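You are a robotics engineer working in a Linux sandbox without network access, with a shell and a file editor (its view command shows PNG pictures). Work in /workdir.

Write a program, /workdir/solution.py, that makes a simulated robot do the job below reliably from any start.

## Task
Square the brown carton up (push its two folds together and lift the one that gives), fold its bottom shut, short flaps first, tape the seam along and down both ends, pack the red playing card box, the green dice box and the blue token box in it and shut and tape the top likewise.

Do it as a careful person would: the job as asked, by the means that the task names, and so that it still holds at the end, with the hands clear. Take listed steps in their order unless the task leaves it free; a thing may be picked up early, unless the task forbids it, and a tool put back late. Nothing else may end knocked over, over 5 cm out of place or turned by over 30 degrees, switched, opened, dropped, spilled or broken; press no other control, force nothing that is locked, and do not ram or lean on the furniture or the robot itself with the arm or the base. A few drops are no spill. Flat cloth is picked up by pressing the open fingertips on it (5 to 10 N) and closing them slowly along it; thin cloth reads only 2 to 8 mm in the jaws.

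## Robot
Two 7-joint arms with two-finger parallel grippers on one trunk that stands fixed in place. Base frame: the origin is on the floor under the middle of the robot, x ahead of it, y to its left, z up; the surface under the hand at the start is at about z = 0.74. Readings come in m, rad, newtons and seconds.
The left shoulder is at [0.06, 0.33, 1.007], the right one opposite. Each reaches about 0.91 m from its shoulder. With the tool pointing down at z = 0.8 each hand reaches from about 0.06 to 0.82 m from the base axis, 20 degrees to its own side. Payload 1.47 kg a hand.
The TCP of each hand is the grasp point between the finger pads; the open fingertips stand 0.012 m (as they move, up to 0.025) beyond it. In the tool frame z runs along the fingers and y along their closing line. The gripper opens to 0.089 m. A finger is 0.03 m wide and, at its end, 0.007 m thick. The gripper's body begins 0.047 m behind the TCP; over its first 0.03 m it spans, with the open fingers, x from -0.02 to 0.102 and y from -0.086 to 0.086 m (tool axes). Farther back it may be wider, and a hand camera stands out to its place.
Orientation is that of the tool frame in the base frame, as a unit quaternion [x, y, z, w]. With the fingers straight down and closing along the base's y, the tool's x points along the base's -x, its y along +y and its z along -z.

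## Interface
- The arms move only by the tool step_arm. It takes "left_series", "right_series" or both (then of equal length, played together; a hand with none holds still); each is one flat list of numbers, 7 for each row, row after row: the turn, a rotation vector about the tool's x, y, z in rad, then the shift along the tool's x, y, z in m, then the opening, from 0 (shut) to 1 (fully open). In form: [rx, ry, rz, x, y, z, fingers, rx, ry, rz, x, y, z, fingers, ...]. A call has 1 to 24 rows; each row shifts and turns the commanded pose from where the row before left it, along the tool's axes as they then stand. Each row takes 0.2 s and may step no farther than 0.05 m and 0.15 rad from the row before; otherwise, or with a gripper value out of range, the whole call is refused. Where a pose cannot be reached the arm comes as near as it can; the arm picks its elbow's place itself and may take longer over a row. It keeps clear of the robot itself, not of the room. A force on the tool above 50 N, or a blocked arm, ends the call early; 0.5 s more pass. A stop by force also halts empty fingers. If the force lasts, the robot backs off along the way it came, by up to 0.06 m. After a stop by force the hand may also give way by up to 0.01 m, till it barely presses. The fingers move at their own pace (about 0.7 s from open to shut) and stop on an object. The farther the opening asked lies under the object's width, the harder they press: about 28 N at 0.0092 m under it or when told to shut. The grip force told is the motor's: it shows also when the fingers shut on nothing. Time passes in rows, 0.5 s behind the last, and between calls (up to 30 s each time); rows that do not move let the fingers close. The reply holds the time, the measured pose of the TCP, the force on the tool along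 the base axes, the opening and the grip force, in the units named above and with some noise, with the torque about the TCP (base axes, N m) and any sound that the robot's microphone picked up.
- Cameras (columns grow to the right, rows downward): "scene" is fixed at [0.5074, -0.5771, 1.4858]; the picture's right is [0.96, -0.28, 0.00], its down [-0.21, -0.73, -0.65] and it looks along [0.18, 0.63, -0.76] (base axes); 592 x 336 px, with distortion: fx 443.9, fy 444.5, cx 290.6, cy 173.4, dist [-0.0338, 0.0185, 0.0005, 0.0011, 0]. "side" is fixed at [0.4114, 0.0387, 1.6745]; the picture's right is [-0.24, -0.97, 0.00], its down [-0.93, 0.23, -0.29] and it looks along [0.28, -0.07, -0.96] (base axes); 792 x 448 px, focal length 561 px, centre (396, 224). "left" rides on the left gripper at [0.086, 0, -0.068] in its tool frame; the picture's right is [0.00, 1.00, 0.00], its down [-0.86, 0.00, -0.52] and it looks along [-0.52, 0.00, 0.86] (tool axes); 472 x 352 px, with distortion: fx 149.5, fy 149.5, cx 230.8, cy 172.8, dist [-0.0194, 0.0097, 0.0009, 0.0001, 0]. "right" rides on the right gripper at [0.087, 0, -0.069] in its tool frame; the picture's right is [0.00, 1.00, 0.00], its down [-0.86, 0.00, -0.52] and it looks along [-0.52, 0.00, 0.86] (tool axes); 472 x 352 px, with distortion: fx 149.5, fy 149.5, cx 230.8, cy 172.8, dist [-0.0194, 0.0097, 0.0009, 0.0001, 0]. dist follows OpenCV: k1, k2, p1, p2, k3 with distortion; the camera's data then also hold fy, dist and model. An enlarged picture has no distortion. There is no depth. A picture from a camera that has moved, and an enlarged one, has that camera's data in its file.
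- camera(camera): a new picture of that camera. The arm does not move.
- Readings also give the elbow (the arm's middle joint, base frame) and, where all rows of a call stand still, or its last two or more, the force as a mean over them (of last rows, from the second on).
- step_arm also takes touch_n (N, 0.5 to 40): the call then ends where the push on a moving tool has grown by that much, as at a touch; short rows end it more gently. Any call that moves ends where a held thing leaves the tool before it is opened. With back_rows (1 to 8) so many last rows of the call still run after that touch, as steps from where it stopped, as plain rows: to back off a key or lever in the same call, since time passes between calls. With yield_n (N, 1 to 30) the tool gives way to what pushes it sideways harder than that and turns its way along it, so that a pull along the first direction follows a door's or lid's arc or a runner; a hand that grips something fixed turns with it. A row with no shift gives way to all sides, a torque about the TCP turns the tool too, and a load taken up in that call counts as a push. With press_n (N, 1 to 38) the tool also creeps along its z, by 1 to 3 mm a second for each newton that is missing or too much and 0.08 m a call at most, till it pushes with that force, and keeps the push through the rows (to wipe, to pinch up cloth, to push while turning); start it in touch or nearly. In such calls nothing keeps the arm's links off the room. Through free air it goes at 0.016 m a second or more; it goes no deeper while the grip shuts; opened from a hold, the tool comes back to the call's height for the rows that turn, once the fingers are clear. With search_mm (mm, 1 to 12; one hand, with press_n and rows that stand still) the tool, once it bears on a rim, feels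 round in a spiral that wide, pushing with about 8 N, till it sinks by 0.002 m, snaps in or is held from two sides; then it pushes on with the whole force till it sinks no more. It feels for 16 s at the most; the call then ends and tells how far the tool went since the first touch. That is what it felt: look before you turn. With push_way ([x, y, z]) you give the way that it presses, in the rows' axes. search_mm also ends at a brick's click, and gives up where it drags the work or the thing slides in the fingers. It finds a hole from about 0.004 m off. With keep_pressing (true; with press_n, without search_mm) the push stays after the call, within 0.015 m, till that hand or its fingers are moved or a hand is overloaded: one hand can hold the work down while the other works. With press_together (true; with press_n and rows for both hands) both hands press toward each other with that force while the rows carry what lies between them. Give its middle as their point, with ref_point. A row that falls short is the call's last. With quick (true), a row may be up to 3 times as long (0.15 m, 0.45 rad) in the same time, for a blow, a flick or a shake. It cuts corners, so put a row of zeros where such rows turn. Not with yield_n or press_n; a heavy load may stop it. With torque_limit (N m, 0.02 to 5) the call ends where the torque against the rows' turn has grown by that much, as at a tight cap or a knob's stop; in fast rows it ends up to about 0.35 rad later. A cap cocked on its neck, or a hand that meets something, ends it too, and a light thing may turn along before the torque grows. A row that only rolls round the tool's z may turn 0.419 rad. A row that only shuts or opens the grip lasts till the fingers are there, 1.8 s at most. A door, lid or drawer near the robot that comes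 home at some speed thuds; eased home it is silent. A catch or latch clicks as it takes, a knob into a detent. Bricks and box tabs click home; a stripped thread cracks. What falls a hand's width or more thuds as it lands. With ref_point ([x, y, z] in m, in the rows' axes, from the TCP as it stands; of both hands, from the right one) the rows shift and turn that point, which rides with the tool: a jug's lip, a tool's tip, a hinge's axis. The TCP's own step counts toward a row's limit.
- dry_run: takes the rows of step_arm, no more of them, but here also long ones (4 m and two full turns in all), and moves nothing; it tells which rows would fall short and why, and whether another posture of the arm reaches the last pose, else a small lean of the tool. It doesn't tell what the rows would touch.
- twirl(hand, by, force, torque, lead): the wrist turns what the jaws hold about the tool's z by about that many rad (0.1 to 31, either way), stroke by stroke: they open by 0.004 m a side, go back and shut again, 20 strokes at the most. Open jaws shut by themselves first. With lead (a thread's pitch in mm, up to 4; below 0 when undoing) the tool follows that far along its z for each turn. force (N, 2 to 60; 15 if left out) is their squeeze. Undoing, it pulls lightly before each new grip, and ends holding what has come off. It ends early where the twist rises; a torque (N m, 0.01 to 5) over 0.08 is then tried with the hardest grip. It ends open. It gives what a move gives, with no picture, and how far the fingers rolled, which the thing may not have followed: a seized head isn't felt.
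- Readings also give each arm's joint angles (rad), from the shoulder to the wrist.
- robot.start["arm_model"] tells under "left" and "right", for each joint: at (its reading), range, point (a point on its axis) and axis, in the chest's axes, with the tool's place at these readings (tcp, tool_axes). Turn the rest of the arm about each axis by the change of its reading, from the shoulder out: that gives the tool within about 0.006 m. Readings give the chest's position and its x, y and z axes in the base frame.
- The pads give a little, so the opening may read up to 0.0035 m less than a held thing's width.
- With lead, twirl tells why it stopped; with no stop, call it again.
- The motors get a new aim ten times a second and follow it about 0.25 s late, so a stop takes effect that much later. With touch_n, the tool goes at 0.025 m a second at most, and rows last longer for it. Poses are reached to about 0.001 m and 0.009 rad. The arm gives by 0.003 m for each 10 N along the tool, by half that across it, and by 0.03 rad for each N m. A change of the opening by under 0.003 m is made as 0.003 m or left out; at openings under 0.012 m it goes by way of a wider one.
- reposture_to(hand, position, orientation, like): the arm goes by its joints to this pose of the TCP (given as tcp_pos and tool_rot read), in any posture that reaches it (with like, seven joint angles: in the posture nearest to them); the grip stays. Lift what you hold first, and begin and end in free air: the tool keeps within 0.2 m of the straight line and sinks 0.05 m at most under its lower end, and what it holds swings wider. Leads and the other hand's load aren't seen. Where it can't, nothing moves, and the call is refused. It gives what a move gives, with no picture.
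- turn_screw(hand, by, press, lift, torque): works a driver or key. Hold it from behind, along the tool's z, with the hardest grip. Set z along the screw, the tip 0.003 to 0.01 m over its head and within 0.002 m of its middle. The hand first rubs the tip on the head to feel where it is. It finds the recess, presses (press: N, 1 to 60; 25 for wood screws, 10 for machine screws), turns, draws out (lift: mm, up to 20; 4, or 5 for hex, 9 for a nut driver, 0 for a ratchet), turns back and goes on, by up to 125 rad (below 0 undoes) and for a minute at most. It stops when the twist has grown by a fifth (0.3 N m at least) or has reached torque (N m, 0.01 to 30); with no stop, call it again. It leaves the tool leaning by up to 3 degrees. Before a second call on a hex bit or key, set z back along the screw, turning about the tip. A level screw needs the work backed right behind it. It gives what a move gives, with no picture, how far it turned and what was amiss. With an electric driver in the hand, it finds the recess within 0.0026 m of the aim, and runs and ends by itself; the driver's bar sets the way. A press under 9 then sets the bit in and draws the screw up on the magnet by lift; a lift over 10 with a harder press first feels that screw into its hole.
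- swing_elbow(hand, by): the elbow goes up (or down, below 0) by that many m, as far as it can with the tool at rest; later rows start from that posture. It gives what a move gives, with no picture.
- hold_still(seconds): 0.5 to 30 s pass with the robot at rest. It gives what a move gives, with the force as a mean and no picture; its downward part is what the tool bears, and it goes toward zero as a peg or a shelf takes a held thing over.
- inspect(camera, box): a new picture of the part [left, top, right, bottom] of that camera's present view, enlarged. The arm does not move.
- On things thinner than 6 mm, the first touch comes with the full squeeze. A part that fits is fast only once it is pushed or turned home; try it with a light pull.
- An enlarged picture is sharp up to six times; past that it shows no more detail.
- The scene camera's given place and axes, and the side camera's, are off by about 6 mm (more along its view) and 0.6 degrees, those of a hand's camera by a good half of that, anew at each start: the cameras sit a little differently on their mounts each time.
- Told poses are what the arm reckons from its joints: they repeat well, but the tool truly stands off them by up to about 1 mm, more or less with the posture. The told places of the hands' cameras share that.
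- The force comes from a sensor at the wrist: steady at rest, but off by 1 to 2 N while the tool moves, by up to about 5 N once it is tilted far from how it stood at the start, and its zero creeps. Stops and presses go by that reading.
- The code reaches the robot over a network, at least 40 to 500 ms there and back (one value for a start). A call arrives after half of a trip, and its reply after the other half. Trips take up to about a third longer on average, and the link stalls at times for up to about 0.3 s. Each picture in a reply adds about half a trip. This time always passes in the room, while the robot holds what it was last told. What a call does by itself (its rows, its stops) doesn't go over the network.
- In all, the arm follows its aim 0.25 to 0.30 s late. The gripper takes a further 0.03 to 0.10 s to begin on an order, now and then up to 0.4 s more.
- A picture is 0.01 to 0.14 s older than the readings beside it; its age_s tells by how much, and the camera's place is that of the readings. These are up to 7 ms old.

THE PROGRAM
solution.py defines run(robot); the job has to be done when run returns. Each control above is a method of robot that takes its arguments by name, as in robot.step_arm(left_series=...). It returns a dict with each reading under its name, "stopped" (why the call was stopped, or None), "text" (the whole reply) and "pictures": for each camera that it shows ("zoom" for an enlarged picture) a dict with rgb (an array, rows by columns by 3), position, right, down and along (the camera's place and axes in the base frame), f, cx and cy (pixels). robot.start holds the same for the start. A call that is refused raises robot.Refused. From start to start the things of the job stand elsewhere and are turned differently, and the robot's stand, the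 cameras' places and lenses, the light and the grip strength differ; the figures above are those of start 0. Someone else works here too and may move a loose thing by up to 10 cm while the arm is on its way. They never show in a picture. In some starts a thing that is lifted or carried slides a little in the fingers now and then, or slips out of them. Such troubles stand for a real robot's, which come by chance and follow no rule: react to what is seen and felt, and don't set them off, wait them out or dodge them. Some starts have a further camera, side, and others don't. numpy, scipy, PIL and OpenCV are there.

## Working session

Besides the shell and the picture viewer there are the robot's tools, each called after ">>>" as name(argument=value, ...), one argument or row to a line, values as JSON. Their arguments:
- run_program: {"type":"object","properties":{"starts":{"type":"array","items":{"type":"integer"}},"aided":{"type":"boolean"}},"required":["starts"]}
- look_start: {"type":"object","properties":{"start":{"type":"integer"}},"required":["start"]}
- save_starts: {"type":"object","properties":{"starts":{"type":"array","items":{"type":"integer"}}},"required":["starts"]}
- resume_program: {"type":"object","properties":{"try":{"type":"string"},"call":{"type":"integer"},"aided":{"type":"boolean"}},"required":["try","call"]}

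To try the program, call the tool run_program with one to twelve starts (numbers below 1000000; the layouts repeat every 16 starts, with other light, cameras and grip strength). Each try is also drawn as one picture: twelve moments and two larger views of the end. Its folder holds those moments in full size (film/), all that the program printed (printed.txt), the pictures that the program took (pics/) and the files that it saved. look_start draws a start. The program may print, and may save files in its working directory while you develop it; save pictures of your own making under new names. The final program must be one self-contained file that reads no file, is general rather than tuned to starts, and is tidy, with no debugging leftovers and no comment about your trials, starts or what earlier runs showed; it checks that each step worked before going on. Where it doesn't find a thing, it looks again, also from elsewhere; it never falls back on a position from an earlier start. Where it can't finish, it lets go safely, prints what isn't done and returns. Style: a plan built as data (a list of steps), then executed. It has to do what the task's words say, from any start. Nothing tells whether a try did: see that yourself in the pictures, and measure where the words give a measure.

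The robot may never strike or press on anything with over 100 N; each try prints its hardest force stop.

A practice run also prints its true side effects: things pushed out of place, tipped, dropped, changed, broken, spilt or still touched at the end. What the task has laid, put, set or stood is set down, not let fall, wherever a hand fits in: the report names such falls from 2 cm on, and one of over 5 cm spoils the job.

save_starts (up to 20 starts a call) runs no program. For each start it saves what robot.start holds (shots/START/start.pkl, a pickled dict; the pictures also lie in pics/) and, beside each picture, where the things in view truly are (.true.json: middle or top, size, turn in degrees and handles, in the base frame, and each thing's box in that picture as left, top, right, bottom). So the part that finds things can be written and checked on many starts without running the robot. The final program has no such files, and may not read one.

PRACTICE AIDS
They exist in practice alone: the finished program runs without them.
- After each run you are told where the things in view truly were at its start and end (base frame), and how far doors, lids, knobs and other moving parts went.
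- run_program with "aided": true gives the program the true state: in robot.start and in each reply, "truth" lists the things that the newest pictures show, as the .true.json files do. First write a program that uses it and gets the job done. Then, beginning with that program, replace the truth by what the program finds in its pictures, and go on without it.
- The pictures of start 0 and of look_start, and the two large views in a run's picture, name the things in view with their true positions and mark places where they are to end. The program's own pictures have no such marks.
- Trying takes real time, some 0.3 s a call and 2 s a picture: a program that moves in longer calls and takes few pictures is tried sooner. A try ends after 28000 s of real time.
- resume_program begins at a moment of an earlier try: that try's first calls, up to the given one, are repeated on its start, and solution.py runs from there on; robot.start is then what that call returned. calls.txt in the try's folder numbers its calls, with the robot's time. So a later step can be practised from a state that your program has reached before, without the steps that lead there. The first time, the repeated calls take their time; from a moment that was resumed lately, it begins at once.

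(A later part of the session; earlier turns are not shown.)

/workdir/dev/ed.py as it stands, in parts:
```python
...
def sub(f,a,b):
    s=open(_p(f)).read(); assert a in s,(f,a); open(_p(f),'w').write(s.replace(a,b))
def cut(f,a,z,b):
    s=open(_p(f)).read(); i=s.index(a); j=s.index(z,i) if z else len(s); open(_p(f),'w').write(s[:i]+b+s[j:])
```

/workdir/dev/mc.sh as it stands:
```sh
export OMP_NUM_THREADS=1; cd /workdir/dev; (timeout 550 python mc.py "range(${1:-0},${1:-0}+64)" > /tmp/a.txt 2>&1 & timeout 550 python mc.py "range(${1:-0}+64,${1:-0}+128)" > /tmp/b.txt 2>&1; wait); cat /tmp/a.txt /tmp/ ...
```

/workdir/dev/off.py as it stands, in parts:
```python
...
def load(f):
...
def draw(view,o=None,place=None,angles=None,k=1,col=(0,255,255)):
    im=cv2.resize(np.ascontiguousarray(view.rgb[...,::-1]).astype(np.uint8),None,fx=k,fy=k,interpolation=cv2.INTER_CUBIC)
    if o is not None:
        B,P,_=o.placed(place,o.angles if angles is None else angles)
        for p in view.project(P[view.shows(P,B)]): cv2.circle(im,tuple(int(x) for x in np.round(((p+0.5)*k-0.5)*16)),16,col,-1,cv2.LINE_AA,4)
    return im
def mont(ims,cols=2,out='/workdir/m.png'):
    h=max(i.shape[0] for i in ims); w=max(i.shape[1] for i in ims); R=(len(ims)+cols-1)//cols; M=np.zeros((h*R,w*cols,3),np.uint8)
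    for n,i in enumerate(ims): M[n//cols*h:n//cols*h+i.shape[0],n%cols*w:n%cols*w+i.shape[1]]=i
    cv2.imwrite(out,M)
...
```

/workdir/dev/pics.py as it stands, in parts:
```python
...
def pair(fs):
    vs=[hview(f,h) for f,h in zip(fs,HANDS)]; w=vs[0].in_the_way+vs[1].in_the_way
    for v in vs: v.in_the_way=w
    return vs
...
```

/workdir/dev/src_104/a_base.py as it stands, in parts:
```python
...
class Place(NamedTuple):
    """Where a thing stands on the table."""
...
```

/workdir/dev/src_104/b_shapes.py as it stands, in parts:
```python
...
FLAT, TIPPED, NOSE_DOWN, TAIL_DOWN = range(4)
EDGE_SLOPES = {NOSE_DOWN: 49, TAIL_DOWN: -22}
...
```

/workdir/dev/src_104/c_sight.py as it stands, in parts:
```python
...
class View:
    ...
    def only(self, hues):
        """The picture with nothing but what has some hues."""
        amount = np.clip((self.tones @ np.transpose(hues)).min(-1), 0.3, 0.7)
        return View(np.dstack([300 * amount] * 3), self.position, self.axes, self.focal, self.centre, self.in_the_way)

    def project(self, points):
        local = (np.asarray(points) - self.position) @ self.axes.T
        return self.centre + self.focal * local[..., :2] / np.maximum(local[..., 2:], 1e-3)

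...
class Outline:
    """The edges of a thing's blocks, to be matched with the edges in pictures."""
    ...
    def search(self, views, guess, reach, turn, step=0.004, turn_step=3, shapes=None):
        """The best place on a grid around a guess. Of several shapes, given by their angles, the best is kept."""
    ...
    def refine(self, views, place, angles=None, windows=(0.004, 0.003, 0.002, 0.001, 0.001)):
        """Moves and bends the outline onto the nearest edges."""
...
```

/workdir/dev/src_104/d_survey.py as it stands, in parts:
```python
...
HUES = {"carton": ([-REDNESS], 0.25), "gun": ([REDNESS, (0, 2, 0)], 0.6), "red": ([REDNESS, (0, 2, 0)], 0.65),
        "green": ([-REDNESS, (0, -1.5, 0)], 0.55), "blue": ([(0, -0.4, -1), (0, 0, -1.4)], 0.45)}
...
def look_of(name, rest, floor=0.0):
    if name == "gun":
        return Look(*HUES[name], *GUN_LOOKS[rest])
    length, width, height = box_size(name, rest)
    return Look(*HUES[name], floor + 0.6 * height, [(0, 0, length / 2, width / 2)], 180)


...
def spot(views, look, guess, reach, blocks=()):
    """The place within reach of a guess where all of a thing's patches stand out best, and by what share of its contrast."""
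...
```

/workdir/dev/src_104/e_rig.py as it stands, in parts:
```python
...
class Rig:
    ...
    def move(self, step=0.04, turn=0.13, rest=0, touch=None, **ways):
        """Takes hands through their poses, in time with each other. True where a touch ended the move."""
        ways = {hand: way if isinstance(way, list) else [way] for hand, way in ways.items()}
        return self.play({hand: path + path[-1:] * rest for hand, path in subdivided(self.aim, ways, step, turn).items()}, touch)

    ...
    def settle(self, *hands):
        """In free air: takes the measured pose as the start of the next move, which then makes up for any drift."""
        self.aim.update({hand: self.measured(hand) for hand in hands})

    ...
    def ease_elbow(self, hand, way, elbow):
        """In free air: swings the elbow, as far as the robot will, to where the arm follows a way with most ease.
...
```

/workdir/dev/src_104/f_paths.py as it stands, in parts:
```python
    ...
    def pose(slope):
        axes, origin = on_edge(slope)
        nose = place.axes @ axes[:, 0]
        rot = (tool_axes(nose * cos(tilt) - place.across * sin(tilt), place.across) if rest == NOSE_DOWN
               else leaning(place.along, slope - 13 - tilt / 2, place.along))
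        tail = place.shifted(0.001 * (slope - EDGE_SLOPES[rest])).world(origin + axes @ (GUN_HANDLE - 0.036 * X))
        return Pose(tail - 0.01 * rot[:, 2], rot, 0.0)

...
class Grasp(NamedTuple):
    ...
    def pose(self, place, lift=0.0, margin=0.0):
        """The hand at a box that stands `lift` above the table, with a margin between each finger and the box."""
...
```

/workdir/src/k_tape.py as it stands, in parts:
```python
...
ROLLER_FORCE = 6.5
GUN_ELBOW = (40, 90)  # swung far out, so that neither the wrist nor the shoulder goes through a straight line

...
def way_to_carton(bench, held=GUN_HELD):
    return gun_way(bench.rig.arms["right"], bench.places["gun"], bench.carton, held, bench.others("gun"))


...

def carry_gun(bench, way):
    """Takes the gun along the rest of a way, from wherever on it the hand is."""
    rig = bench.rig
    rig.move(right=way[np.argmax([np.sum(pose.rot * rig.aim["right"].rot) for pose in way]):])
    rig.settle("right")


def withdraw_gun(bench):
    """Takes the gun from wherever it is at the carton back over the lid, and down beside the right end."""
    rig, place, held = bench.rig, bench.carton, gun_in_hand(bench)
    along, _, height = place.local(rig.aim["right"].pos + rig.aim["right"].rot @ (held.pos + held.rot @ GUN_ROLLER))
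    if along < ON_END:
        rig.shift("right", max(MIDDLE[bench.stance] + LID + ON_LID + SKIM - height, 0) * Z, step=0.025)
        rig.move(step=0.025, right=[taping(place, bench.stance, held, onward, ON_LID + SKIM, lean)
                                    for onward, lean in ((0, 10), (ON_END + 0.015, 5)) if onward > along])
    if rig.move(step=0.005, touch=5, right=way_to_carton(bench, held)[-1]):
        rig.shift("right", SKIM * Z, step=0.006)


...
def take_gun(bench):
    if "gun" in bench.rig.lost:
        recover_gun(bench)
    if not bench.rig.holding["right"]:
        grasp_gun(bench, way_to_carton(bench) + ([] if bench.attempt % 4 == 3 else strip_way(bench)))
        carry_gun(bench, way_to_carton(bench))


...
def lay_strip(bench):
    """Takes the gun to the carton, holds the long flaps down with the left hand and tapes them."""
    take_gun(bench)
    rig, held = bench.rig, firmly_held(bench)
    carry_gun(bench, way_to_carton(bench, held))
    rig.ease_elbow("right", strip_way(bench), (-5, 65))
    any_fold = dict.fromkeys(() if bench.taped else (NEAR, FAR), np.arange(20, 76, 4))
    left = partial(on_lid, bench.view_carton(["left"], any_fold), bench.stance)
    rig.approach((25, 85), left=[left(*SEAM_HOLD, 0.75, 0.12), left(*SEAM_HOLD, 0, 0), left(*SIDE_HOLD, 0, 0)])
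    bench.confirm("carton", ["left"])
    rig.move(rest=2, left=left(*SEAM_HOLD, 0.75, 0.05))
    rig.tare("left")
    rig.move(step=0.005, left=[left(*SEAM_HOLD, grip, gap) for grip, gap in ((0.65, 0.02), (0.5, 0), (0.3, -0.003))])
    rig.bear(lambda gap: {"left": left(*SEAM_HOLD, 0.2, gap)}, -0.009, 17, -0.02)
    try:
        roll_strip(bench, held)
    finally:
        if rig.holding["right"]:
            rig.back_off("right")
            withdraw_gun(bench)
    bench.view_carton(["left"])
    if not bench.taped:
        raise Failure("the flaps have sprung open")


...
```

```bash
cd /workdir; cat src/g_bench.py; cat dev/post2.py; cat dev/fake.py
```

```text
# ---------------------------------------------------------------------------- what is known of the table

WALLS, NEAR, RIGHT, FAR, LEFT = range(5)  # the carton's angles: between its walls, and the folds of its upper flaps
NEAREST = Place(0.2, -0.25, 0)            # the robot's stand keeps the table from coming nearer than this

# Where the hands survey the table from: x, the left and the right hand's y, and how far their cameras are turned outward.
LOOKOUTS = ((0.47, 0.04, -0.55, 90), (0.56, 0.14, -0.38, 90), (0.45, 0.04, -0.55, 175), (0.40, -0.06, -0.66, 90))


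class Bench:
    """Where the things are and what state the carton is in, kept up to date by looking."""

    def __init__(self, rig):
        self.rig = rig
        self.places = {}
        self.front = NEAREST     # the table's front edge, heading into the table
        self.leftmost = None     # how far to the left along that edge the table is known to go
        self.stance = "lying"
        self.angles = np.array([2.0, 0, 0, 0, 0])
        self.lower = 0           # the fold of the lower flaps
        self.doubts = []         # other states that the carton may be in
        self.packed = []         # the boxes that are done
        self.rests = dict.fromkeys(("gun", *BOXES), FLAT)
        self.home = None         # the place that the gun was taken from
        self.grasp = None        # of the box that was picked up last
        self.attempt = 0         # how often the present step has been tried before
        rig.obstacles = partial(self.blocks, "carton", "leaflet")

    @property
    def carton(self):
        return self.places["carton"]

    @carton.setter
    def carton(self, place):
        for name in self.packed:
            box = self.places[name]
            self.places[name] = place.shifted(*self.carton.local(box.at())[:2], box.yaw - self.carton.yaw)
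        self.places["carton"] = place

    @property
    def state(self):
        return self.carton, self.stance, self.angles.copy(), self.lower

    @state.setter
    def state(self, state):
        self.carton, self.stance, self.angles[:], self.lower = state

    @property
    def taped(self):
        """Only tape holds the upper long flaps flat."""
        return self.angles[NEAR] == self.angles[FAR] == 90

    @property
    def top(self):
        """The height of the carton's highest point."""
        return edge_points(self.blocks("carton"), 0.03)[:, 2].max() - TABLE

    def floor(self, name, place):
        """The height of what a thing rests on at a place: the table, the carton's bottom or a box packed before it."""
        along, across, _ = abs(self.carton.local(place.at()))
        if self.stance != "upright" or along > END or across > FLANK:
            return 0.0
        earlier = self.blocks(*itertools.takewhile(lambda other: other != name, self.packed))
        return max([block.centre[2] + block.half[2] - TABLE for block in earlier
                    if block.gap(place.at(height=block.centre[2] - TABLE)) < 0.01], default=BOARD)

    def shape_at(self, name, place, rest):
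        return gun_blocks(rest) if name == "gun" else box_blocks(box_size(name, rest), self.floor(name, place))

    def shape(self, name):
        if name == "carton":
            return carton_blocks(self.stance, self.angles[0], self.angles[1:], self.lower)
        return leaflet_blocks() if name == "leaflet" else self.shape_at(name, self.places[name], self.rests[name])

    def likely_rests(self, name):
        return (FLAT, TIPPED) if name in self.rig.lost else (FLAT,)

    def blocks(self, *names):
        return [block for name in names if name in self.places for block in stood(self.shape(name), self.places[name])]

    def others(self, *names):
        return self.blocks(*(name for name in self.places if name not in names))

    def overviews(self):
        """Pictures of the whole table from high up, each time with two more from elsewhere."""
        views = []
        self.rig.rise(0.35)
        for x, *ys, turn in LOOKOUTS:
            ways = {hand: [Pose(np.array([x, y, TABLE + 0.37]), tool_axes(-Z, heading(-SIDE[hand] * turn)), 1.0)]
                    for hand, y in zip(HANDS, ys) if not self.rig.holding[hand]}
            self.rig.approach(**ways)
            views += [self.rig.picture(hand) for hand in ways]
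            yield views

    def sight(self, name, hand, reaches=(0.025, 0.15)):
        """Looks for the gun or a box near its known place, from where the hand is. True if it is there.

        A lost gun has to match well at first, since one that stands on edge looks somewhat like one that lies.
        """
        needed = 0.55 if name in BOXES else max(0.66 - 0.03 * self.attempt, 0.45) if name in self.rig.lost else 0.45
        for reach in reaches:
            known, found = self.places[name], []
            views = [self.rig.picture(hand, edge_points(self.blocks(name), 0.02), reach + 0.02).without_print(known.at())]
            views[0].in_the_way += self.blocks("carton")[:8]
            for rest in self.likely_rests(name):
                look = look_of(name, rest, self.floor(name, known))
                place, contrast = spot(views, look, known, reach, self.blocks(*{"gun", "red"} - {name, *self.packed}))
                outline = Outline(partial(self.shape_at, name, place, rest), spacing=0.005)
                fit = outline.refine(views, outline.search(views, place, 0.018, 12 if name == "gun" else 90, 0.003, 4))
                if fit.support > needed and contrast > 0.2 and (name in BOXES or self.handle_shows(views, fit.place, rest)):
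                    found.append((fit.support - 0.05 * (rest != FLAT), fit.place, rest))
            if found:
                _, self.places[name], self.rests[name] = max(found)
                return True
        return False

    def handle_shows(self, views, place, rest):
        """Whether some pictures are red where the handle of a gun at a place would be."""
        handle, *others = stood(gun_blocks(rest), place) + self.blocks("carton")
        points = handle.centre + np.linspace(-0.055, 0.055, 12)[:, None] * handle.axes[:, 0]
        redness = np.concatenate([(view.tones_at(points) @ REDNESS)[view.shows(points, others)] for view in views])
        return np.sum(redness > 0.4) >= 0.7 * len(redness)

    def glance_around(self):
        """Notes where the gun and the boxes on the table now lie, as far as the hands see them from where they are."""
        for name in ("gun", *BOXES):
            if name not in self.packed:
                self.sight(name, self.nearest_hand(self.places[name]))

    def nearest_hand(self, place):
        empty = [hand for hand in HANDS if not self.rig.holding[hand]]
        return min(empty, key=lambda hand: abs(self.rig.aim[hand].pos[1] - place.y))

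    def in_hand(self, hand, grasped, slides=(0.0,)):
        """How the thing in a hand hangs, as a pose in the tool's axes.

        `grasped` is the hand at the thing lying at the origin; `slides` tell roughly how far ahead the thing may have slid.
        """
        name, pose = self.rig.holding[hand], self.rig.measured(hand)
        rot = grasped.rot @ pose.rot.T
        shape = self.shape_at(name, Place(0, 0, 0), self.rests[name])
        points = (edge_points(stood(shape, Place(0, 0, 0)), 0.02) - grasped.pos) @ rot + pose.pos
        views = [self.rig.picture(hand, points, 0.02).without_print(pose.pos).placed(rot, grasped.pos - rot @ pose.pos)]

        def hanging(droop, sunk):
            pivot, spin = grasped.pos - TABLE * Z, turn_matrix(np.radians(droop) * grasped.rot[:, 1])
            return spin, pivot - spin @ pivot - 0.001 * sunk * Z

        outline = Outline(lambda *slip: [block.placed(*hanging(*slip)) for block in shape], (0, 0), 0.004)
        shapes = list(itertools.product(range(-12, 13, 4), range(-3, 10, 3)))
        fit = max((outline.refine(views, outline.search(views, Place(slide, 0, 0), 0.015, 0, 0.003, shapes=shapes))
                   for slide in slides), key=attrgetter("support"))
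        if fit.support < 0.4:
            raise Failure(f"the {TITLES[name]} is not in the hand as it should be")
        spin, shift = hanging(*fit.angles)
        return Pose((fit.place.world(shift) - grasped.pos) @ grasped.rot, grasped.rot.T @ fit.place.axes @ spin, pose.grip)

    def spot_on_table(self, views, name, rest, ruled_out=()):
        beyond = stood([Block(-0.42 * X, (0.4, 1.0, 0.05))], self.front)
        around = (self.carton.toward(self.home, 0.5), 0.5) if name == "gun" and self.home else (Place(0.55, -0.25, 0), 0.65)
        return spot(views, look_of(name, rest), *around, [*beyond, *ruled_out])

    def pick_out(self, name, views):
        """Takes a closer look at the two likeliest places of a thing in some overviews. True if it is at one of them."""
        known, ruled_out = dict(self.places), self.blocks(*{"gun"} - {name})
        for _ in range(2):
            spots = [self.spot_on_table(views, name, rest, ruled_out) for rest in self.likely_rests(name)]
            self.places[name], self.rests[name] = max(spots, key=itemgetter(1))[0], FLAT
            ruled_out += self.blocks(name)
            if self.sight(name, self.nearest_hand(self.places[name]), (0.025,)):
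                return True
        self.places = known
        return name == "gun" and name in self.rig.lost and len(views) > 2 and self.pick_out_on_edge(views)

    def pick_out_on_edge(self, views):
        """Matches a gun that stands on edge with overviews from several places. True if it is there."""
        found, reds = [], [view.only(HUES["gun"][0]) for view in views]
        for rest in EDGE_SLOPES:
            outline, guess = Outline(partial(gun_blocks, rest)), self.spot_on_table(views, "gun", rest, self.blocks("red"))[0]
            fit = outline.refine(views, outline.search(views + 2 * reds, guess, 0.048, 180, 0.004, 5))
            if fit.support > 0.55 and self.handle_shows(views, fit.place, rest):
                found.append((fit.support, fit.place, rest))
        if found:
            _, self.places["gun"], self.rests["gun"] = max(found)
        return bool(found)

    def seek(self, names):
        """Looks all over the table for the gun or for boxes."""
        missing = names
        for views in self.overviews():
            missing = [name for name in missing if not self.pick_out(name, views)]
            if not missing:
                return views
        raise Failure("not found: " + ", ".join(TITLES[name] for name in missing))

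    def fit_carton(self, views, reach, turn, choices):
        """Matches the carton with pictures. The angles that have choices are measured, the others kept."""
        def build(*free):
            angles = self.angles.copy()
            angles[list(choices)] = free
            strip = tape_blocks(self.stance) if self.taped else []
            return carton_blocks(self.stance, angles[0], angles[1:], self.lower) + strip

        coarse, fine = (Outline(build, self.angles[list(choices)], spacing) for spacing in (0.014, 0.008))
        place = self.carton if reach < 0.03 else coarse.search(views, self.carton, reach, turn, 0.008, 5)
        shapes = [(angle, *coarse.angles[1:]) for angle in choices.get(WALLS, ())]
        place = coarse.search(views, place, 0.02 + 0.001 * len(shapes), 12, shapes=shapes)
        if choices:
            coarse.angles = coarse.bend(views, place, dict(enumerate(choices.values())))
            place = coarse.search(views, place, 0.008, 3, 0.002, 1.5)
            coarse.angles = coarse.bend(views, place, dict(enumerate(choices.values())))
        return fine.refine(views, place, coarse.angles)

    def likeliest(self, hands, choices, reach, turn):
        """Of the states that the carton may be in, the one that new pictures bear out best, after how well they do."""
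        states = (*self.doubts, self.state)
        views = [self.rig.picture(hand, edge_points(self.blocks("carton"), 0.03), reach) for hand in hands]
        found = []
        for self.state in states:
            fit = self.fit_carton(views, reach, turn, choices)
            self.carton, self.angles[list(choices)] = fit.place, fit.angles
            found.append((fit.support, self.state))
        self.state = states[-1]
        return max(found, key=itemgetter(0))

    def sight_carton(self, hands=HANDS, choices=None, around=(0.13, 40)):
        """Looks for the carton from where the hands are: at its known place and, unless it is plainly there, around it."""
        look, known = partial(self.likeliest, hands, choices or {}), self.state
        support, state = look(0.02, 12)
        if support < 0.6:
            self.state = look(*around)[1]
            support, state = max((support, state), look(0.02, 12), key=itemgetter(0))
        seen = support > 0.46
        self.state, self.doubts = (state, []) if seen else (known, self.doubts)
        return seen

    def stand_by(self, hands=HANDS, rise=0.0):
        """Takes hands to their places above the carton's ends."""
        height = max(self.top, 0.12) + 0.08 + rise
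        poses = beside(self.carton._replace(yaw=np.clip(self.carton.yaw, -115, -70)), height)
        self.rig.rise(height - 0.03, hands)
        self.rig.approach(**{hand: [self.rig.arms[hand].within_reach(poses[hand])] for hand in hands})

    def step_aside(self, working):
        """Lifts both hands over the flaps and takes the idle one out of the way."""
        idle = HANDS[working == "left"]
        self.rig.rise(0.24)
        aside = np.array([0.45, -0.48 * SIDE[idle] - 0.12, TABLE + 0.33])
        self.rig.approach(**{idle: [Pose(aside, tool_axes(-Z, -SIDE[idle] * Y), 1.0)]})

    def view_carton(self, hands=HANDS, choices=None):
        """Measures the carton from above its ends, if need be from higher up and farther around."""
        for rise, around in ((0.0, (0.13, 40)), (0.12, (0.2, 60))):
            self.stand_by(hands, rise)
            if self.sight_carton(hands, choices, around):
                return self.carton
        raise Failure("the carton is not to be seen as it should stand")

    def confirm(self, name, hands=HANDS):
        """A last look before touching a thing."""
        before = self.places[name]
        seen = self.sight_carton(hands) if name == "carton" else self.sight(name, hands[0])
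        after = self.places[name]
        if not seen or before.distance(after) > 0.008 + 0.0005 * self.attempt or abs(wrap(after.yaw - before.yaw, 90)) > 6:
            raise Failure(f"the {TITLES[name]} is not where it was")
        self.places[name] = before
from mc import *
def show(arm,q,path):
    tr=[q]
    for p in path:
        r=arm.solve(tr[-1],p)
        if r is None: return 'FAIL%d'%len(tr)
        tr.append(r)
    tr=np.array(tr); return '%d(q2 %.1f q5 %.1f q6 %.1f q7 %.1f)'%(arm.swivel(tr[-1]),abs(tr[:,1]).min(),tr[abs(tr[:,4]).argmax(),4],tr[:,5].min(),tr[abs(tr[:,6]).argmax(),6])
for n in (2,4,7,15):
    b=layout(n); b.state=(Place(*WP[n]),'upright',(90,42,88,42,88),90); arm=b.rig.arms['right']; way=way_to_carton(b); print('L',n,np.round(b.places['gun'],2))
    sd=lambda a,w:subdivided({'right':a},{'right':w},.08,.25)['right']
    for sw in (0,20,40,60,80):
        q=[q for q in arm.postures(way[6],sw) if q[5]>0 and q[2]<0.3]
        if q: print(' ',sw,np.round(q[0][:3],1),'down',show(arm,q[0],sd(way[6],way[5::-1])),'ready',show(arm,q[0],sd(way[6],way[7:])),'strip',show(arm,q[0],sd(way[6],way[7:]+strip_way(b))))
"""kinematic dry run: python fake.py layouts [v] [stop=n]"""
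from off import *
import traceback
L=pickle.load(open('/workdir/dev/layouts.pkl','rb'))
START=pickle.load(open('/workdir/shots/9/start.pkl','rb'))
WEIGHT=np.ones(7); LOGS=[]; VERB='v' in sys.argv
class Fake:
    class Refused(Exception): pass
    def __init__(s):
        s.start=START; s.rep=[]; s.arms={h:Arm(h,START['arm_model'][h],np.array(START['chest position'])) for h in HANDS}
        s.q={h:np.array(START[h+'_joint angles']) for h in HANDS}; s.g=dict(left=1,right=1); s.t=0
        s.cmd={h:s.arms[h].forward(s.q[h])[:2] for h in HANDS}; s.start=dict(START,**s.reply())
    def reply(s,text=''):
        r=dict(t=s.t,text=text,stopped=None)
        for h in HANDS:
            p,R=s.arms[h].forward(s.q[h])[:2]
            r.update({h+'_tcp_pos':p,h+'_tool_rot':Rotation.from_matrix(R).as_quat(),h+'_wrist_force':np.zeros(3),h+'_gripper_width':s.g[h]*FULL_OPENING,h+'_joint angles':s.q[h]})
        return r
    def where(s): return '>'.join([f.name for f in traceback.extract_stack() if f.filename=='<string>' and f.name not in('play','move','call','shift','grip','perform','<lambda>')])
    def note(s,h):
        a=s.arms[h]; q=s.q[h]; p,R,P,_=a.forward(q)
        LOGS.append(dict(w=s.w,h=h,q=q,sw=a.swivel(q),P=P,pose=Pose(p,R,s.g[h]),room=np.minimum(q-a.limits[:,0],a.limits[:,1]-q)))
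        if s.check: s.check(LOGS[-1])
    check=None
    def step_arm(s,**a):
        rows={h:np.reshape(a[h+'_series'],(-1,7)) for h in HANDS if h+'_series' in a}; s.w=s.where()
        for i in range(len(next(iter(rows.values())))):
            s.t+=.2
            for h,r in rows.items():
                p,R=s.cmd[h]; p,R=s.cmd[h]=p+R@r[i,3:6],R@turn_matrix(r[i,:3]); s.g[h]+=np.clip(r[i,6]-s.g[h],-.28,.28); arm=s.arms[h]; q=s.q[h]
                for k in range(25):
                    pos,rot,P,A=arm.forward(q); e=np.r_[p-pos,turn_vector(R@rot.T)]
                    if np.linalg.norm(e)<2e-4: break
                    J=np.vstack([np.cross(A,pos-P).T,A.T])*WEIGHT; dq=WEIGHT*(J.T@np.linalg.solve(J@J.T+1e-4*np.eye(6),e))
                    q=np.clip(q+dq*min(1,.1/abs(dq).max()),arm.limits[:,0],arm.limits[:,1])
                s.q[h]=q; s.note(h)
                if np.linalg.norm(e)>.004:
                    print('   SHORT',s.w,h,np.round(q,1)); s.cmd[h]=(pos,rot); return s.reply('out of reach')
        s.t+=.7; s.say(rows); return s.reply()
    def say(s,hs):
        if VERB: print(s.w,*['%s sw%.0f %s'%(h[0],s.arms[h].swivel(s.q[h]),np.round(s.q[h],1)) for h in hs])
    def reposture_to(s,hand,position,orientation,like):
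        s.w=s.where(); q0=s.q[hand]; s.rep.append(s.w.split('>')[0][:6]+hand[0].upper())
        for k in np.linspace(0,1,9)[1:]: s.q[hand]=q0+k*(np.array(like)-q0); s.note(hand)
        s.cmd[hand]=s.arms[hand].forward(s.q[hand])[:2]; s.t+=3; s.say([hand]); return s.reply()
def layout(n):
    l=L[n]; b=Bench(Rig(Fake())); b.front=Place(*l['front']); b.places={k:Place(*l[k]) for k in('leaflet','gun','carton',*BOXES)}
    b.places['carton']=b.carton._replace(yaw=wrap(b.carton.yaw+90)-90); b.leftmost=max(b.front.local(b.places[k].at())[1] for k in BOXES); return b
Bench.sight_carton=lambda s,*a,**k:s.doubts.clear() or True; Bench.sight=lambda *a,**k:True; Rig.picture=lambda *a,**k:None
def _bear(s,poses_at,gap,*a): s.move(**poses_at(max(np.max(gap),-.004))); return np.broadcast_to(gap,len(poses_at(0)))
Rig.bear=_bear; Rig.check_holds=lambda s:None; Rig.width=lambda s,h:.022
import off; off.seam_is_taped=lambda b:True; off.print=print
Bench.in_hand=lambda s,hand,g,*a: Pose((TABLE*Z-g.pos)@g.rot,g.rot.T,s.rig.aim[hand].grip)
class Loud(list):
    def __contains__(s,x): return True
def _force(s,hand):
    f=sys._getframe(1)
    if f.f_code.co_name=='roll_along': l=f.f_locals; return 6.5*(Z*cos(l['facing'])+l['place'].along*sin(l['facing']))
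    return np.zeros(3)
Rig.force=_force
def segd(a,b,c,d):
    A=np.linspace(a,b,8);B=np.linspace(c,d,8); return np.linalg.norm(A[:,None]-B,axis=-1).min()
def dry(n,stop=99):
    b=layout(n); b.rig.sounds=Loud(); b.rig.reading.update(left_grasp_force=20,right_grasp_force=20); last={}; worst={}; T=[b.rig.robot.t]
    def flag(k,e,v,lim):
        if v<lim: worst[k]=min(worst.get(k,(9e9,)),(v,e['w'].split('>')[-1][:6]+e['h'][0].upper()))
    def check(e):
        h=e['h']; last[h]=e; P=e['P']; o=last.get(HANDS[h=='left'])
        flag('J%d'%(e['room'].argmin()+1),e,e['room'].min(),.12); flag('sw-',e,e['sw'],-35); flag('sw+',e,-e['sw'],-100)
        arm=np.concatenate([np.linspace(P[3],P[5],6),np.linspace(P[5],e['pose'].pos-.15*e['pose'].rot[:,2],4)])
        flag('armz',e,arm[:,2].min()-TABLE,.12); flag('mast',e,np.linalg.norm(arm[:,:2]-(-.1,0),axis=1).min(),.2)
        e['L']=b.rig.arms[h].links(e['q']); flag('armleaf',e,clearance(e['L'],b.blocks('leaflet'))-LINK_RADIUS,.015); flag('armcarton',e,clearance(e['L'],b.blocks('carton'))-LINK_RADIUS,.012)
        pts=hand_points(round(float(e['pose'].grip),1))[::5]@e['pose'].rot.T+e['pose'].pos
        if b.rig.holding[h]=='gun':
            g=on_gun(Place(0,0,0)); gp=(edge_points(stood(gun_blocks(),Place(0,0,0)),.02)-g.pos)@g.rot@e['pose'].rot.T+e['pose'].pos; pts=np.r_[pts,gp]
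            if 'repost' in e['w']: flag('guncarton',e,clearance(gp,b.blocks('carton')),.04); flag('gunlow',e,gp[:,2].min()-TABLE,.01)
        e['pts']=pts
        for k in b.places:
            if k in b.packed or k==b.rig.holding[h] or k=='gun' and 'gun' in e['w'] or k in cur.arguments or 'slide_box' in e['w'] and k in BOXES: continue
            if k=='gun' and 'seize' in e['w']: continue
            if k=='carton' and not any(w in e['w'] for w in('repost','approach','stand_by','gun')) or k=='carton' and 'rise' in e['w']: continue
            flag(k,e,clearance(pts,b.blocks(k)),.008 if k!='carton' else .003)
        if o:
            flag('hands',e,min(clearance(pts,hand_blocks(o['pose'])),clearance(o['pts'],hand_blocks(e['pose']))),.008)
            flag('arms',e,np.linalg.norm(e['L'][:,None]-o['L'],axis=-1).min()-2*LINK_RADIUS,.02)
    next(b.overviews()); b.rig.robot.check=check; out=[]
    for i,cur in list(enumerate(PLAN))[2:stop]:
        try: cur.action(b,*cur.arguments)
        except Failure as e: out.append('%d FAIL %s'%(i,e)); b.rig.holding=dict.fromkeys(HANDS); stop=0
        if i==4: worst.pop('armcarton',0)
        out+=['%d %s %s %s'%(i,w,k,'%.1f'%v if k[0] in 'Js' else int(1e3*v)) for k,(v,w) in worst.items()]; worst.clear()
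        if not stop: break
    print('L%d'%n,np.round(b.carton,2),'t%.0f'%b.rig.robot.t,'rep',','.join(b.rig.robot.rep) if 'r' in sys.argv else len(b.rig.robot.rep),' | '.join(out))
if __name__=='__main__':
    stop=[int(a[5:]) for a in sys.argv if a.startswith('stop=')]
    for n in [int(a) for a in sys.argv[1:] if a.isdigit()] or range(16): dry(n,*stop)
```

```bash
cd /workdir/dev; cat off.py | head -30; OMP_NUM_THREADS=1 python post2.py; nproc; cat ed.py
```

```text
"""offline helpers: from off import *"""
import glob,pickle,time,sys
exec(''.join(open(f).read() for f in sorted(glob.glob('/workdir/src/*.py'))))
exec(open('/workdir/dev/truth.py').read())
_h=open('/workdir/dev/harness.py').read(); exec(_h[_h.index('def rich'):_h.index('def fresh')])
np.set_printoptions(precision=4, suppress=True, linewidth=170)
def load(f):
    d=rich(pickle.load(open(f,'rb')))
    if 'bench' in d:
        b=Bench(object.__new__(Rig)); b.__dict__.update(d['bench']); b.rig.lost=set(); d['bench']=b; return d
    V=[]
    for v in d['views']:
        w=View(v['rgb'],v['position'],v['axes'],v['focal'],v['centre']-0.5,hand_blocks(Pose(*v['pose']))[1:])
        w.pose=Pose(*v['pose']); w.hand=v.get('hand'); V.append(w)
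    d['views']=V; return d
def shots(pat): return sorted(glob.glob('/workdir/runs/'+pat+'.pkl'))
def tplace(T,k):
    if k=='flat':
        if 'brown carton' in T: k='brown carton'
        else:
            p=Place(*T['inside']['top'][:2],T['inside']['yaw']); return p.shifted(0,0.0395)
    k=NAMES.get(k,k)
    return Place(*T[k]['centre'][:2],T[k]['yaw'])
def draw(view,o=None,place=None,angles=None,k=1,col=(0,255,255)):
    im=cv2.resize(np.ascontiguousarray(view.rgb[...,::-1]).astype(np.uint8),None,fx=k,fy=k,interpolation=cv2.INTER_CUBIC)
    if o is not None:
        B,P,_=o.placed(place,o.angles if angles is None else angles)
        for p in view.project(P[view.shows(P,B)]): cv2.circle(im,tuple(int(x) for x in np.round(((p+0.5)*k-0.5)*16)),16,col,-1,cv2.LINE_AA,4)
    return im
def mont(ims,cols=2,out='/workdir/m.png'):
L 2 [ 0.74 -0.38 20.  ]
  0 [ 0.2  0.7 -0. ] down 38(q2 0.6 q5 0.6 q6 -0.2 q7 -1.5) ready 0(q2 0.0 q5 -1.2 q6 0.2 q7 -1.8) strip 12(q2 0.0 q5 -1.3 q6 -0.0 q7 -2.9)
  40 [ 2.9 -0.9 -2.2] down 30(q2 0.9 q5 -1.4 q6 -0.1 q7 -0.6) ready 21(q2 0.1 q5 -1.5 q6 0.5 q7 -1.6) strip -5(q2 0.0 q5 -1.5 q6 0.3 q7 -2.5)
  60 [ 2.8 -1.  -1.9] down 79(q2 1.0 q5 -1.9 q6 0.5 q7 -0.5) ready 55(q2 0.8 q5 -1.7 q6 1.1 q7 -1.7) strip -20(q2 0.1 q5 -1.8 q6 0.8 q7 -2.4)
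  80 [ 2.8 -1.2 -1.6] down 113(q2 1.2 q5 -2.1 q6 0.9 q7 -0.5) ready 77(q2 1.1 q5 -1.9 q6 1.4 q7 -1.7) strip FAIL25
L 4 [ 0.54 -0.43 11.  ]
  0 [ 0.   0.6 -0. ] down -1(q2 0.0 q5 2.1 q6 0.2 q7 -2.6) ready 0(q2 0.0 q5 -1.2 q6 0.1 q7 -1.9) strip 9(q2 0.0 q5 -1.3 q6 -0.0 q7 -3.1)
  20 [ 2.9 -0.7 -2.6] down 4(q2 0.0 q5 2.2 q6 0.2 q7 -2.7) ready -3(q2 0.1 q5 -1.0 q6 0.0 q7 -2.1) strip FAIL11
  40 [ 2.7 -0.8 -2.2] down 20(q2 0.4 q5 -1.0 q6 -0.6 q7 -0.5) ready 37(q2 0.4 q5 -1.6 q6 0.7 q7 -1.7) strip -2(q2 0.0 q5 -1.6 q6 0.5 q7 -2.7)
  60 [ 2.6 -1.  -1.8] down 86(q2 1.0 q5 -2.1 q6 0.6 q7 -0.5) ready 69(q2 0.9 q5 -1.8 q6 1.2 q7 -1.8) strip -11(q2 0.1 q5 -1.8 q6 0.9 q7 -2.6)
  80 [ 2.6 -1.2 -1.5] down 115(q2 1.2 q5 -2.2 q6 1.0 q7 -0.4) ready 86(q2 1.1 q5 -2.0 q6 1.4 q7 -1.9) strip -24(q2 0.2 q5 -2.0 q6 0.9 q7 -2.6)
L 7 [ 0.4  -0.65  0.  ]
  0 [-0.5  0.6 -0. ] down -2(q2 0.0 q5 1.6 q6 0.5 q7 -2.5) ready 2(q2 0.0 q5 -1.2 q6 0.0 q7 -2.1) strip 3(q2 0.0 q5 -1.2 q6 -0.0 q7 -3.1)
  20 [ 2.3 -0.6 -2.6] down 7(q2 0.0 q5 1.5 q6 0.5 q7 -2.5) ready -2(q2 0.0 q5 -1.0 q6 -0.0 q7 -2.4) strip FAIL13
  40 [ 2.1 -0.8 -2.1] down 53(q2 0.5 q5 -1.0 q6 0.1 q7 -0.7) ready 52(q2 0.4 q5 -1.7 q6 0.8 q7 -1.9) strip 0(q2 0.0 q5 -1.7 q6 0.6 q7 -2.8)
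  60 [ 2.  -1.  -1.8] down 98(q2 1.0 q5 -1.6 q6 0.8 q7 -0.4) ready 77(q2 0.9 q5 -1.8 q6 1.2 q7 -1.9) strip -1(q2 0.0 q5 -1.8 q6 1.0 q7 -2.7)
  80 [ 1.9 -1.2 -1.5] down 113(q2 1.2 q5 -1.7 q6 1.0 q7 -0.4) ready 91(q2 1.1 q5 -1.9 q6 1.4 q7 -2.0) strip -3(q2 0.0 q5 -1.9 q6 1.2 q7 -2.7)
L 15 [  0.64  -0.44 340.  ]
  0 [ 0.   0.7 -0. ] down -25(q2 0.2 q5 -0.5 q6 -0.7 q7 -0.8) ready 0(q2 0.0 q5 -1.2 q6 0.3 q7 -1.7) strip 13(q2 0.0 q5 -1.3 q6 -0.0 q7 -2.7)
  20 [ 2.9 -0.8 -2.7] down 8(q2 0.2 q5 -2.6 q6 0.0 q7 2.6) ready -6(q2 0.0 q5 -1.0 q6 0.2 q7 -1.8) strip FAIL11
  40 [ 2.7 -0.9 -2.2] down 18(q2 0.3 q5 -2.5 q6 0.2 q7 2.3) ready 32(q2 0.2 q5 -1.6 q6 0.8 q7 -1.5) strip -12(q2 0.1 q5 -1.6 q6 0.6 q7 -2.3)
  60 [ 2.7 -1.  -1.9] down 59(q2 1.0 q5 -2.4 q6 0.9 q7 1.7) ready 59(q2 0.8 q5 -1.7 q6 1.2 q7 -1.6) strip -31(q2 0.1 q5 -1.8 q6 0.9 q7 -2.3)
  80 [ 2.6 -1.2 -1.6] down 97(q2 1.2 q5 -2.5 q6 1.3 q7 1.2) ready 79(q2 1.1 q5 -1.9 q6 1.5 q7 -1.6) strip FAIL25
2
def _p(f): return '/workdir/src/'+f+('' if f.endswith('.py') else '.py')
def sub(f,a,b):
    s=open(_p(f)).read(); assert a in s,(f,a); open(_p(f),'w').write(s.replace(a,b))
def cut(f,a,z,b):
    s=open(_p(f)).read(); i=s.index(a); j=s.index(z,i) if z else len(s); open(_p(f),'w').write(s[:i]+b+s[j:])
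```

```bash
cd /workdir/dev; python - <<'E'
from ed import *
cut('k_tape','def carry_gun(bench, way):','def withdraw_gun','''def carry_gun(bench, way, steep):
    """Takes the gun along the rest of a way, from wherever on it the hand is. Where it stands on its nose, the elbow is set."""
    rig = bench.rig
    start = np.argmax([np.sum(pose.rot * rig.aim["right"].rot) for pose in way])
    if start <= steep:
        rig.move(right=way[start:steep + 1])
        rig.ease_elbow("right", [way[steep]], STEEP_ELBOW)
    rig.move(right=way[max(start, steep):])
    rig.settle("right")


''')
sub('k_tape','GUN_ELBOW = (40, 90)  #','GUN_ELBOW, STEEP_ELBOW = (40, 90), (52, 62)  #')
sub('k_tape','carry_gun(bench, way)\n','carry_gun(bench, way, 4)\n')
sub('k_tape','carry_gun(bench, way_to_carton(bench))','carry_gun(bench, way_to_carton(bench), 6)')
sub('k_tape','carry_gun(bench, way_to_carton(bench, held))','carry_gun(bench, way_to_carton(bench, held), 6)')
E
time bash mc.sh
```

```text
done 106s
done 106s
real	1m47.303s
user	3m23.652s
sys	0m0.482s
```

```bash
cd /workdir/dev; cat pics.py t_edge3.py; ls ../runs/104_start130/pics | grep png | sed -n '/^41[5-9]\|^4[2-9]/p' | tr '\n' ' '; cat ../runs/104_start130/printed.txt | head -30; cat ../src/c_sight.py | sed -n '95,231p'
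```

```text
"""views from the pictures of final-build runs (hand pose rebuilt from the camera data)"""
from off import *
import json
def pic(f):
    j=json.load(open(f[:-4]+'.json')); j['rgb']=cv2.imread(f)[...,::-1].copy(); return j
def zooms(d): return sorted(glob.glob('/workdir/runs/'+d+'/pics/*zoom.png'))
def hview(f,hand,grip=1.):
    s=pic(f[:-12]+'000_%s.png'%hand); M=np.diag([-1.,1,-1])@np.column_stack([s['right'],s['down'],s['along']]); j=pic(f)
    R=np.column_stack([j['right'],j['down'],j['along']])@M.T; v=View.of(j)
    v.pose=Pose(np.array(j['position'])-R@np.array([.0865,0,-.0685]),R,grip); v.hand=hand; v.in_the_way=hand_blocks(v.pose)[1:]; return v
def pair(fs):
    vs=[hview(f,h) for f,h in zip(fs,HANDS)]; w=vs[0].in_the_way+vs[1].in_the_way
    for v in vs: v.in_the_way=w
    return vs
def dirs(*pats): return [d.split('/')[-1] for p in pats for d in sorted(glob.glob('/workdir/runs/'+p))]
from pics import *
from multiprocessing import Pool
def one(f):
    d=load(f); b=d['bench']; views=d['views']; reds=[v.only(HUES['gun'][0]) for v in views]; out=f[14:-9]+' n%d'%len(views); ims=[]
    for rest in EDGE_SLOPES:
        o,guess=Outline(partial(gun_blocks,rest)),b.spot_on_table(views,'gun',rest,b.blocks('red'))[0]
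        fit=o.refine(views,o.search(views+2*reds,guess,.048,180,.004,5))
        out+=' | r%d %s s%.2f h%d'%(rest,np.round(fit.place,3),fit.support,b.handle_shows(views,fit.place,rest))
        if rest==3 and '087' in f and len(views)>4: mont([draw(v,o,fit.place) for v in views],3)
    return out
if __name__=='__main__':
    for r in Pool(2).map(one,shots('08[57]*/shot_*_edge')): print(r)
416_zoom.png 417_zoom.png 421_zoom.png 422_zoom.png 423_zoom.png 425_zoom.png 427_zoom.png 428_zoom.png 429_zoom.png 430_zoom.png 434_zoom.png 435_zoom.png 436_zoom.png 437_zoom.png 441_zoom.png 442_zoom.png 443_zoom.png 444_zoom.png 447_zoom.png 448_zoom.png 450_zoom.png 451_zoom.png 452_zoom.png 453_zoom.png 455_zoom.png 456_zoom.png 457_zoom.png 458_zoom.png 462_zoom.png 463_zoom.png 464_zoom.png 465_zoom.png 469_zoom.png 470_zoom.png 471_zoom.png 472_zoom.png 475_zoom.png 476_zoom.png 478_zoom.png 479_zoom.png 480_zoom.png 481_zoom.png 483_zoom.png 484_zoom.png 485_zoom.png 486_zoom.png 490_zoom.png 491_zoom.png 492_zoom.png 493_zoom.png 497_zoom.png 498_zoom.png 499_zoom.png tape the top: the tape gun has slid in the fingers
tape the top: the tape gun is not between the fingers
tape the top: not found: tape gun
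tape the top: not found: tape gun
tape the top: not found: tape gun
tape the top: not found: tape gun
tape the top: the tape gun is not where it was
tape the top: the tape gun is not where it was
tape the top: the tape gun is not where it was
Not done: tape the top; put the gun back for good; look the top over; take the hands clear
    angles: np.ndarray
    support: float


class Outline:
    """The edges of a thing's blocks, to be matched with the edges in pictures."""

    def __init__(self, build, angles=(), spacing=0.008):
        self.build = build
        self.angles = np.array(angles, float)
        outlines = [block.outline(spacing) for block in build(*angles)]
        self.owner = np.concatenate([[index] * len(points) for index, (points, _) in enumerate(outlines)]).astype(int)
        self.points, self.tangents = (np.concatenate(part) for part in zip(*outlines))

    def placed(self, place, angles):
        """The blocks, the points and the edges' directions in the base frame."""
        blocks = stood(self.build(*angles), place)
        centres, axes = (np.array([getattr(block, part) for block in blocks])[self.owner] for part in ("centre", "axes"))
        return blocks, centres + np.einsum("nij,nj->ni", axes, self.points), np.einsum("nij,nj->ni", axes, self.tangents)

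    def scores(self, views, maps, place, angles, shifts):
        """How well the outline lies on edges, for each of some shifts."""
        blocks, points, tangents = self.placed(place, angles)
        scores = np.zeros(len(shifts))
        for view, edges in zip(views, maps):
            own = ~np.any([block.hides(points, view.position) for block in blocks], 0)
            normals = edge_normals(view, points[own], tangents[own])
            bins = np.round(np.degrees(np.arctan2(normals[:, 1], normals[:, 0])) / 15).astype(int) % 12
            pixels = np.round(view.project(points[own] + shifts[:, None])).astype(int)
            inside = np.all((pixels >= 0) & (pixels < view.size), -1)
            column, row = np.clip(pixels, 0, view.size - 1).transpose(2, 0, 1)
            scores += (edges[bins, row, column] * inside).sum(1)
        return scores

    def search(self, views, guess, reach, turn, step=0.004, turn_step=3, shapes=None):
        """The best place on a grid around a guess. Of several shapes, given by their angles, the best is kept."""
        offsets = np.arange(-reach, reach + step / 2, step)
        shifts = np.array([(x, y, 0) for x in offsets for y in offsets])
        maps = [view.edge_maps(step / 2 * view.scale(guess.at())) for view in views]
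        found = []
        yaws = guess.yaw + np.arange(-turn, turn + turn_step / 2, turn_step)
        for angles, yaw in itertools.product(shapes or [self.angles], yaws):
            scores = self.scores(views, maps, guess._replace(yaw=yaw), angles, shifts)
            x, y, _ = shifts[scores.argmax()]
            found.append((scores.max(), Place(guess.x + x, guess.y + y, yaw), tuple(angles)))
        _, place, self.angles = max(found)
        return place

    def bend(self, views, place, choices):
        """The best angles, tried one at a time from the choices for each."""
        maps = [view.edge_maps(0.002 * view.scale(place.at())) for view in views]
        angles = list(self.angles)
        for index, values in choices.items():
            angles[index] = max(values, key=lambda value: self.scores(
                views, maps, place, angles[:index] + [value] + angles[index + 1:], np.zeros((1, 3)))[0])
        return angles

    def matches(self, view, place, angles, window):
        """Which points are in view, and for those the nearest clear edge: its pixel, normal and weight."""
        blocks, points, tangents = self.placed(place, angles)
        seen = np.flatnonzero(view.shows(points, blocks))
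        if not len(seen):
            return seen, np.zeros((0, 2)), np.zeros((0, 2)), np.zeros(0)
        pixels, normals = view.project(points[seen]), edge_normals(view, points[seen], tangents[seen])
        spread = max(1.5, window * view.scale(place.at()))
        offsets = np.arange(-np.ceil(2 * spread) - 1, np.ceil(2 * spread) + 1.1, 0.5)
        lines = pixels[:, None] + offsets[:, None] * normals[:, None]
        tones = sum(sample(view.tones, lines + side * normals[:, None, ::-1] * (1, -1)) for side in (-1.5, 0, 1.5)) / 3
        slope = np.linalg.norm((tones[:, 2:] - tones[:, :-2]) * EDGE_WEIGHTS, axis=-1)
        before, here, after = slope[:, :-2], slope[:, 1:-1], slope[:, 2:]
        clear = (here >= before) * (here > after) * here ** 2 / (here ** 2 + 0.04 ** 2) * here ** 0.25
        pick = np.arange(len(seen)), (clear * np.exp(-(offsets[2:-2] / spread) ** 2 / 2)).argmax(1)
        peak = 0.25 * (after[pick] - before[pick]) / np.maximum(2 * here[pick] - before[pick] - after[pick], 1e-6)
        found = offsets[2:-2][pick[1]] + np.clip(peak, -0.25, 0.25)
        clarity = (clear[pick] > 0) * here[pick] ** 2 / (here[pick] ** 2 + 0.03 ** 2)
        return seen, pixels + found[:, None] * normals, normals, clarity

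    def refine(self, views, place, angles=None, windows=(0.004, 0.003, 0.002, 0.001, 0.001)):
        """Moves and bends the outline onto the nearest edges."""
        state = np.r_[place, self.angles if angles is None else angles]
        units = np.r_[0.001, 0.001, 0.5, np.ones(len(state) - 3)]
        for window in windows:
            matched = [self.matches(view, Place(*state[:3]), state[3:], window) for view in views]

            def misses(change):
                changed = state + change * units
                points = self.placed(Place(*changed[:3]), changed[3:])[1]
                return np.concatenate([((view.project(points[seen]) - pixels) * normals).sum(1)
                                       for view, (seen, pixels, normals, _) in zip(views, matched)])

            weights = np.concatenate([match[3] for match in matched])
            miss = misses(0)
            slopes = np.array([misses(change) - miss for change in np.eye(len(state))]).T
            change = np.zeros(len(state))
            for scale in (4, 2, 1, 1):
                trust = weights / (1 + ((miss + slopes @ change) / scale) ** 2)
                stiffness = slopes.T @ (slopes * trust[:, None]) + 0.05 * np.eye(len(state))
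                change = -np.linalg.solve(stiffness, slopes.T @ (trust * miss))
            state = state + change * units
        close = np.abs(miss + slopes @ change) < max(1.5, 0.001 * views[0].scale(place.at()))
        support = np.sum(weights * close) / max(len(weights), 30)
        return Fit(Place(*state[:3]), state[3:], support)


def edge_normals(view, points, tangents):
    along = view.project(points + 0.001 * tangents) - view.project(points)
    return along[:, ::-1] * (1, -1) / (np.linalg.norm(along, axis=1, keepdims=True) + 1e-9)


def corrected(view, pose, error):
    """A view from a hand's camera, given how far that camera sits off its told place in the tool's axes."""
    rot = turn_matrix(pose.rot @ error[3:])
    return View(view.rgb, view.position + pose.rot @ error[:3], view.axes @ rot.T, view.focal, view.centre, view.in_the_way)


def mount_errors(shots, outline):
    """The errors of the hand cameras' mounts, from shots (hand, pose, view, fit) of one thing at rest."""
    usual, middle = np.tile([0.0025] * 3 + [0.004] * 3, (2, 1)), np.mean([fit.place for *_, fit in shots], 0)

    def meaning(state):
        errors = dict(zip(HANDS, state[3:].reshape(2, 6) * usual))
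        views = [corrected(view, pose, errors[hand]) for hand, pose, view, _ in shots]
        return errors, views, Place(*(middle + state[:3] * (0.001, 0.001, 0.5)))

    def misses(state):
        _, views, place = meaning(state)
        points = outline.placed(place, ())[1]
        parts = [0.25 * weights * ((view.project(points[seen]) - pixels) * normals).sum(1)
                 for view, (seen, pixels, normals, weights) in zip(views, matched)]
        return np.concatenate([*parts, 0.5 * state[3:]])

    best, matched = np.zeros(15), [outline.matches(view, fit.place, (), 0.003) for *_, view, fit in shots]
    for window in (0.003, 0.002, 0.002, 0.001, 0.001):
        best = least_squares(misses, best, loss="soft_l1", f_scale=0.3, diff_step=1e-3, ftol=1e-4).x
        errors, views, place = meaning(best)
        matched = [outline.matches(view, place, (), window) for view in views]
    return errors
```

```bash
cd /workdir/dev; cat > t_edge4.py <<'E'
from pics import *
from multiprocessing import Pool
D='/workdir/runs/104_start130/pics/'
V=[]
for a in ((421,422),(427,428),(434,435),(441,442)): V+=pair([D+'%d_zoom.png'%n for n in a])
def one(a):
    slope,n=a; views=V[:n]; EDGE_SLOPES[TAIL_DOWN]=slope
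    reds=[v.only(HUES['gun'][0]) for v in views]; o=Outline(partial(gun_blocks,TAIL_DOWN))
    g,c=spot(views,look_of('gun',TAIL_DOWN),Place(.5,-.45,0),.15)
    fit=o.refine(views,o.search(views+2*reds,g,.048,180,.004,5))
    if slope==-36 and n==8:
        ims=[]
        for v in views[1::2]:
            im=draw(v,o,fit.place,k=2); p=(v.project(np.array([[.52,-.47,.77]]))[0]*2).astype(int); ims.append(im[max(p[1]-220,0):p[1]+220,max(p[0]-260,0):p[0]+260])
        mont(ims,2)
    return slope,n,np.round(g,3),round(c,2),np.round(fit.place,3),round(fit.support,2)
print([v.size for v in V])
for r in Pool(2).map(one,[(s,n) for s in(-22,-29,-36,-43,-50) for n in (4,8)]): print(*r)
E
OMP_NUM_THREADS=1 python t_edge4.py; python -c "
import pickle;print(pickle.load(open('layouts.pkl','rb'))[2])"
```

```text
[array([472, 351]), array([472, 351]), array([472, 351]), array([472, 351]), array([472, 351]), array([472, 351]), array([472, 351]), array([472, 351])]
-22 4 [ 0.46  -0.478 10.   ] 0.43 [ 0.447 -0.472  0.624] 0.68
-22 8 [ 0.46  -0.482 10.   ] 0.44 [ 0.45  -0.488  8.159] 0.73
-29 4 [ 0.46  -0.478 10.   ] 0.43 [ 0.451 -0.472  0.312] 0.73
-29 8 [ 0.46  -0.482 10.   ] 0.44 [ 0.452 -0.482  5.513] 0.71
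-36 4 [ 0.46  -0.478 10.   ] 0.43 [ 0.456 -0.481  5.348] 0.78
-36 8 [ 0.46  -0.482 10.   ] 0.44 [ 0.457 -0.481  4.933] 0.79
-43 4 [ 0.46  -0.478 10.   ] 0.43 [ 0.463 -0.471 -0.259] 0.75
-43 8 [ 0.46  -0.482 10.   ] 0.44 [ 0.464 -0.481  5.043] 0.75
-50 4 [ 0.46  -0.478 10.   ] 0.43 [ 0.471 -0.469 -2.633] 0.7
-50 8 [ 0.46  -0.482 10.   ] 0.44 [ 0.472 -0.473  0.895] 0.69
{'front': (np.float64(0.40327304243900525), np.float64(-0.20550202007292476), np.float64(14.0)), 'leaflet': (np.float64(0.8619647731974203), np.float64(-0.023555040819986744), np.float64(10.0)), 'gun': (np.float64(0.744), np.float64(-0.378), np.int64(20)), 'carton': (np.float64(0.4917897708120009), np.float64(-0.06618630029195217), -71.0), 'red': (0.653, 0.164, 170.0), 'green': (0.754, 0.114, 84.0), 'blue': (0.436, 0.17, 110.0)}
```

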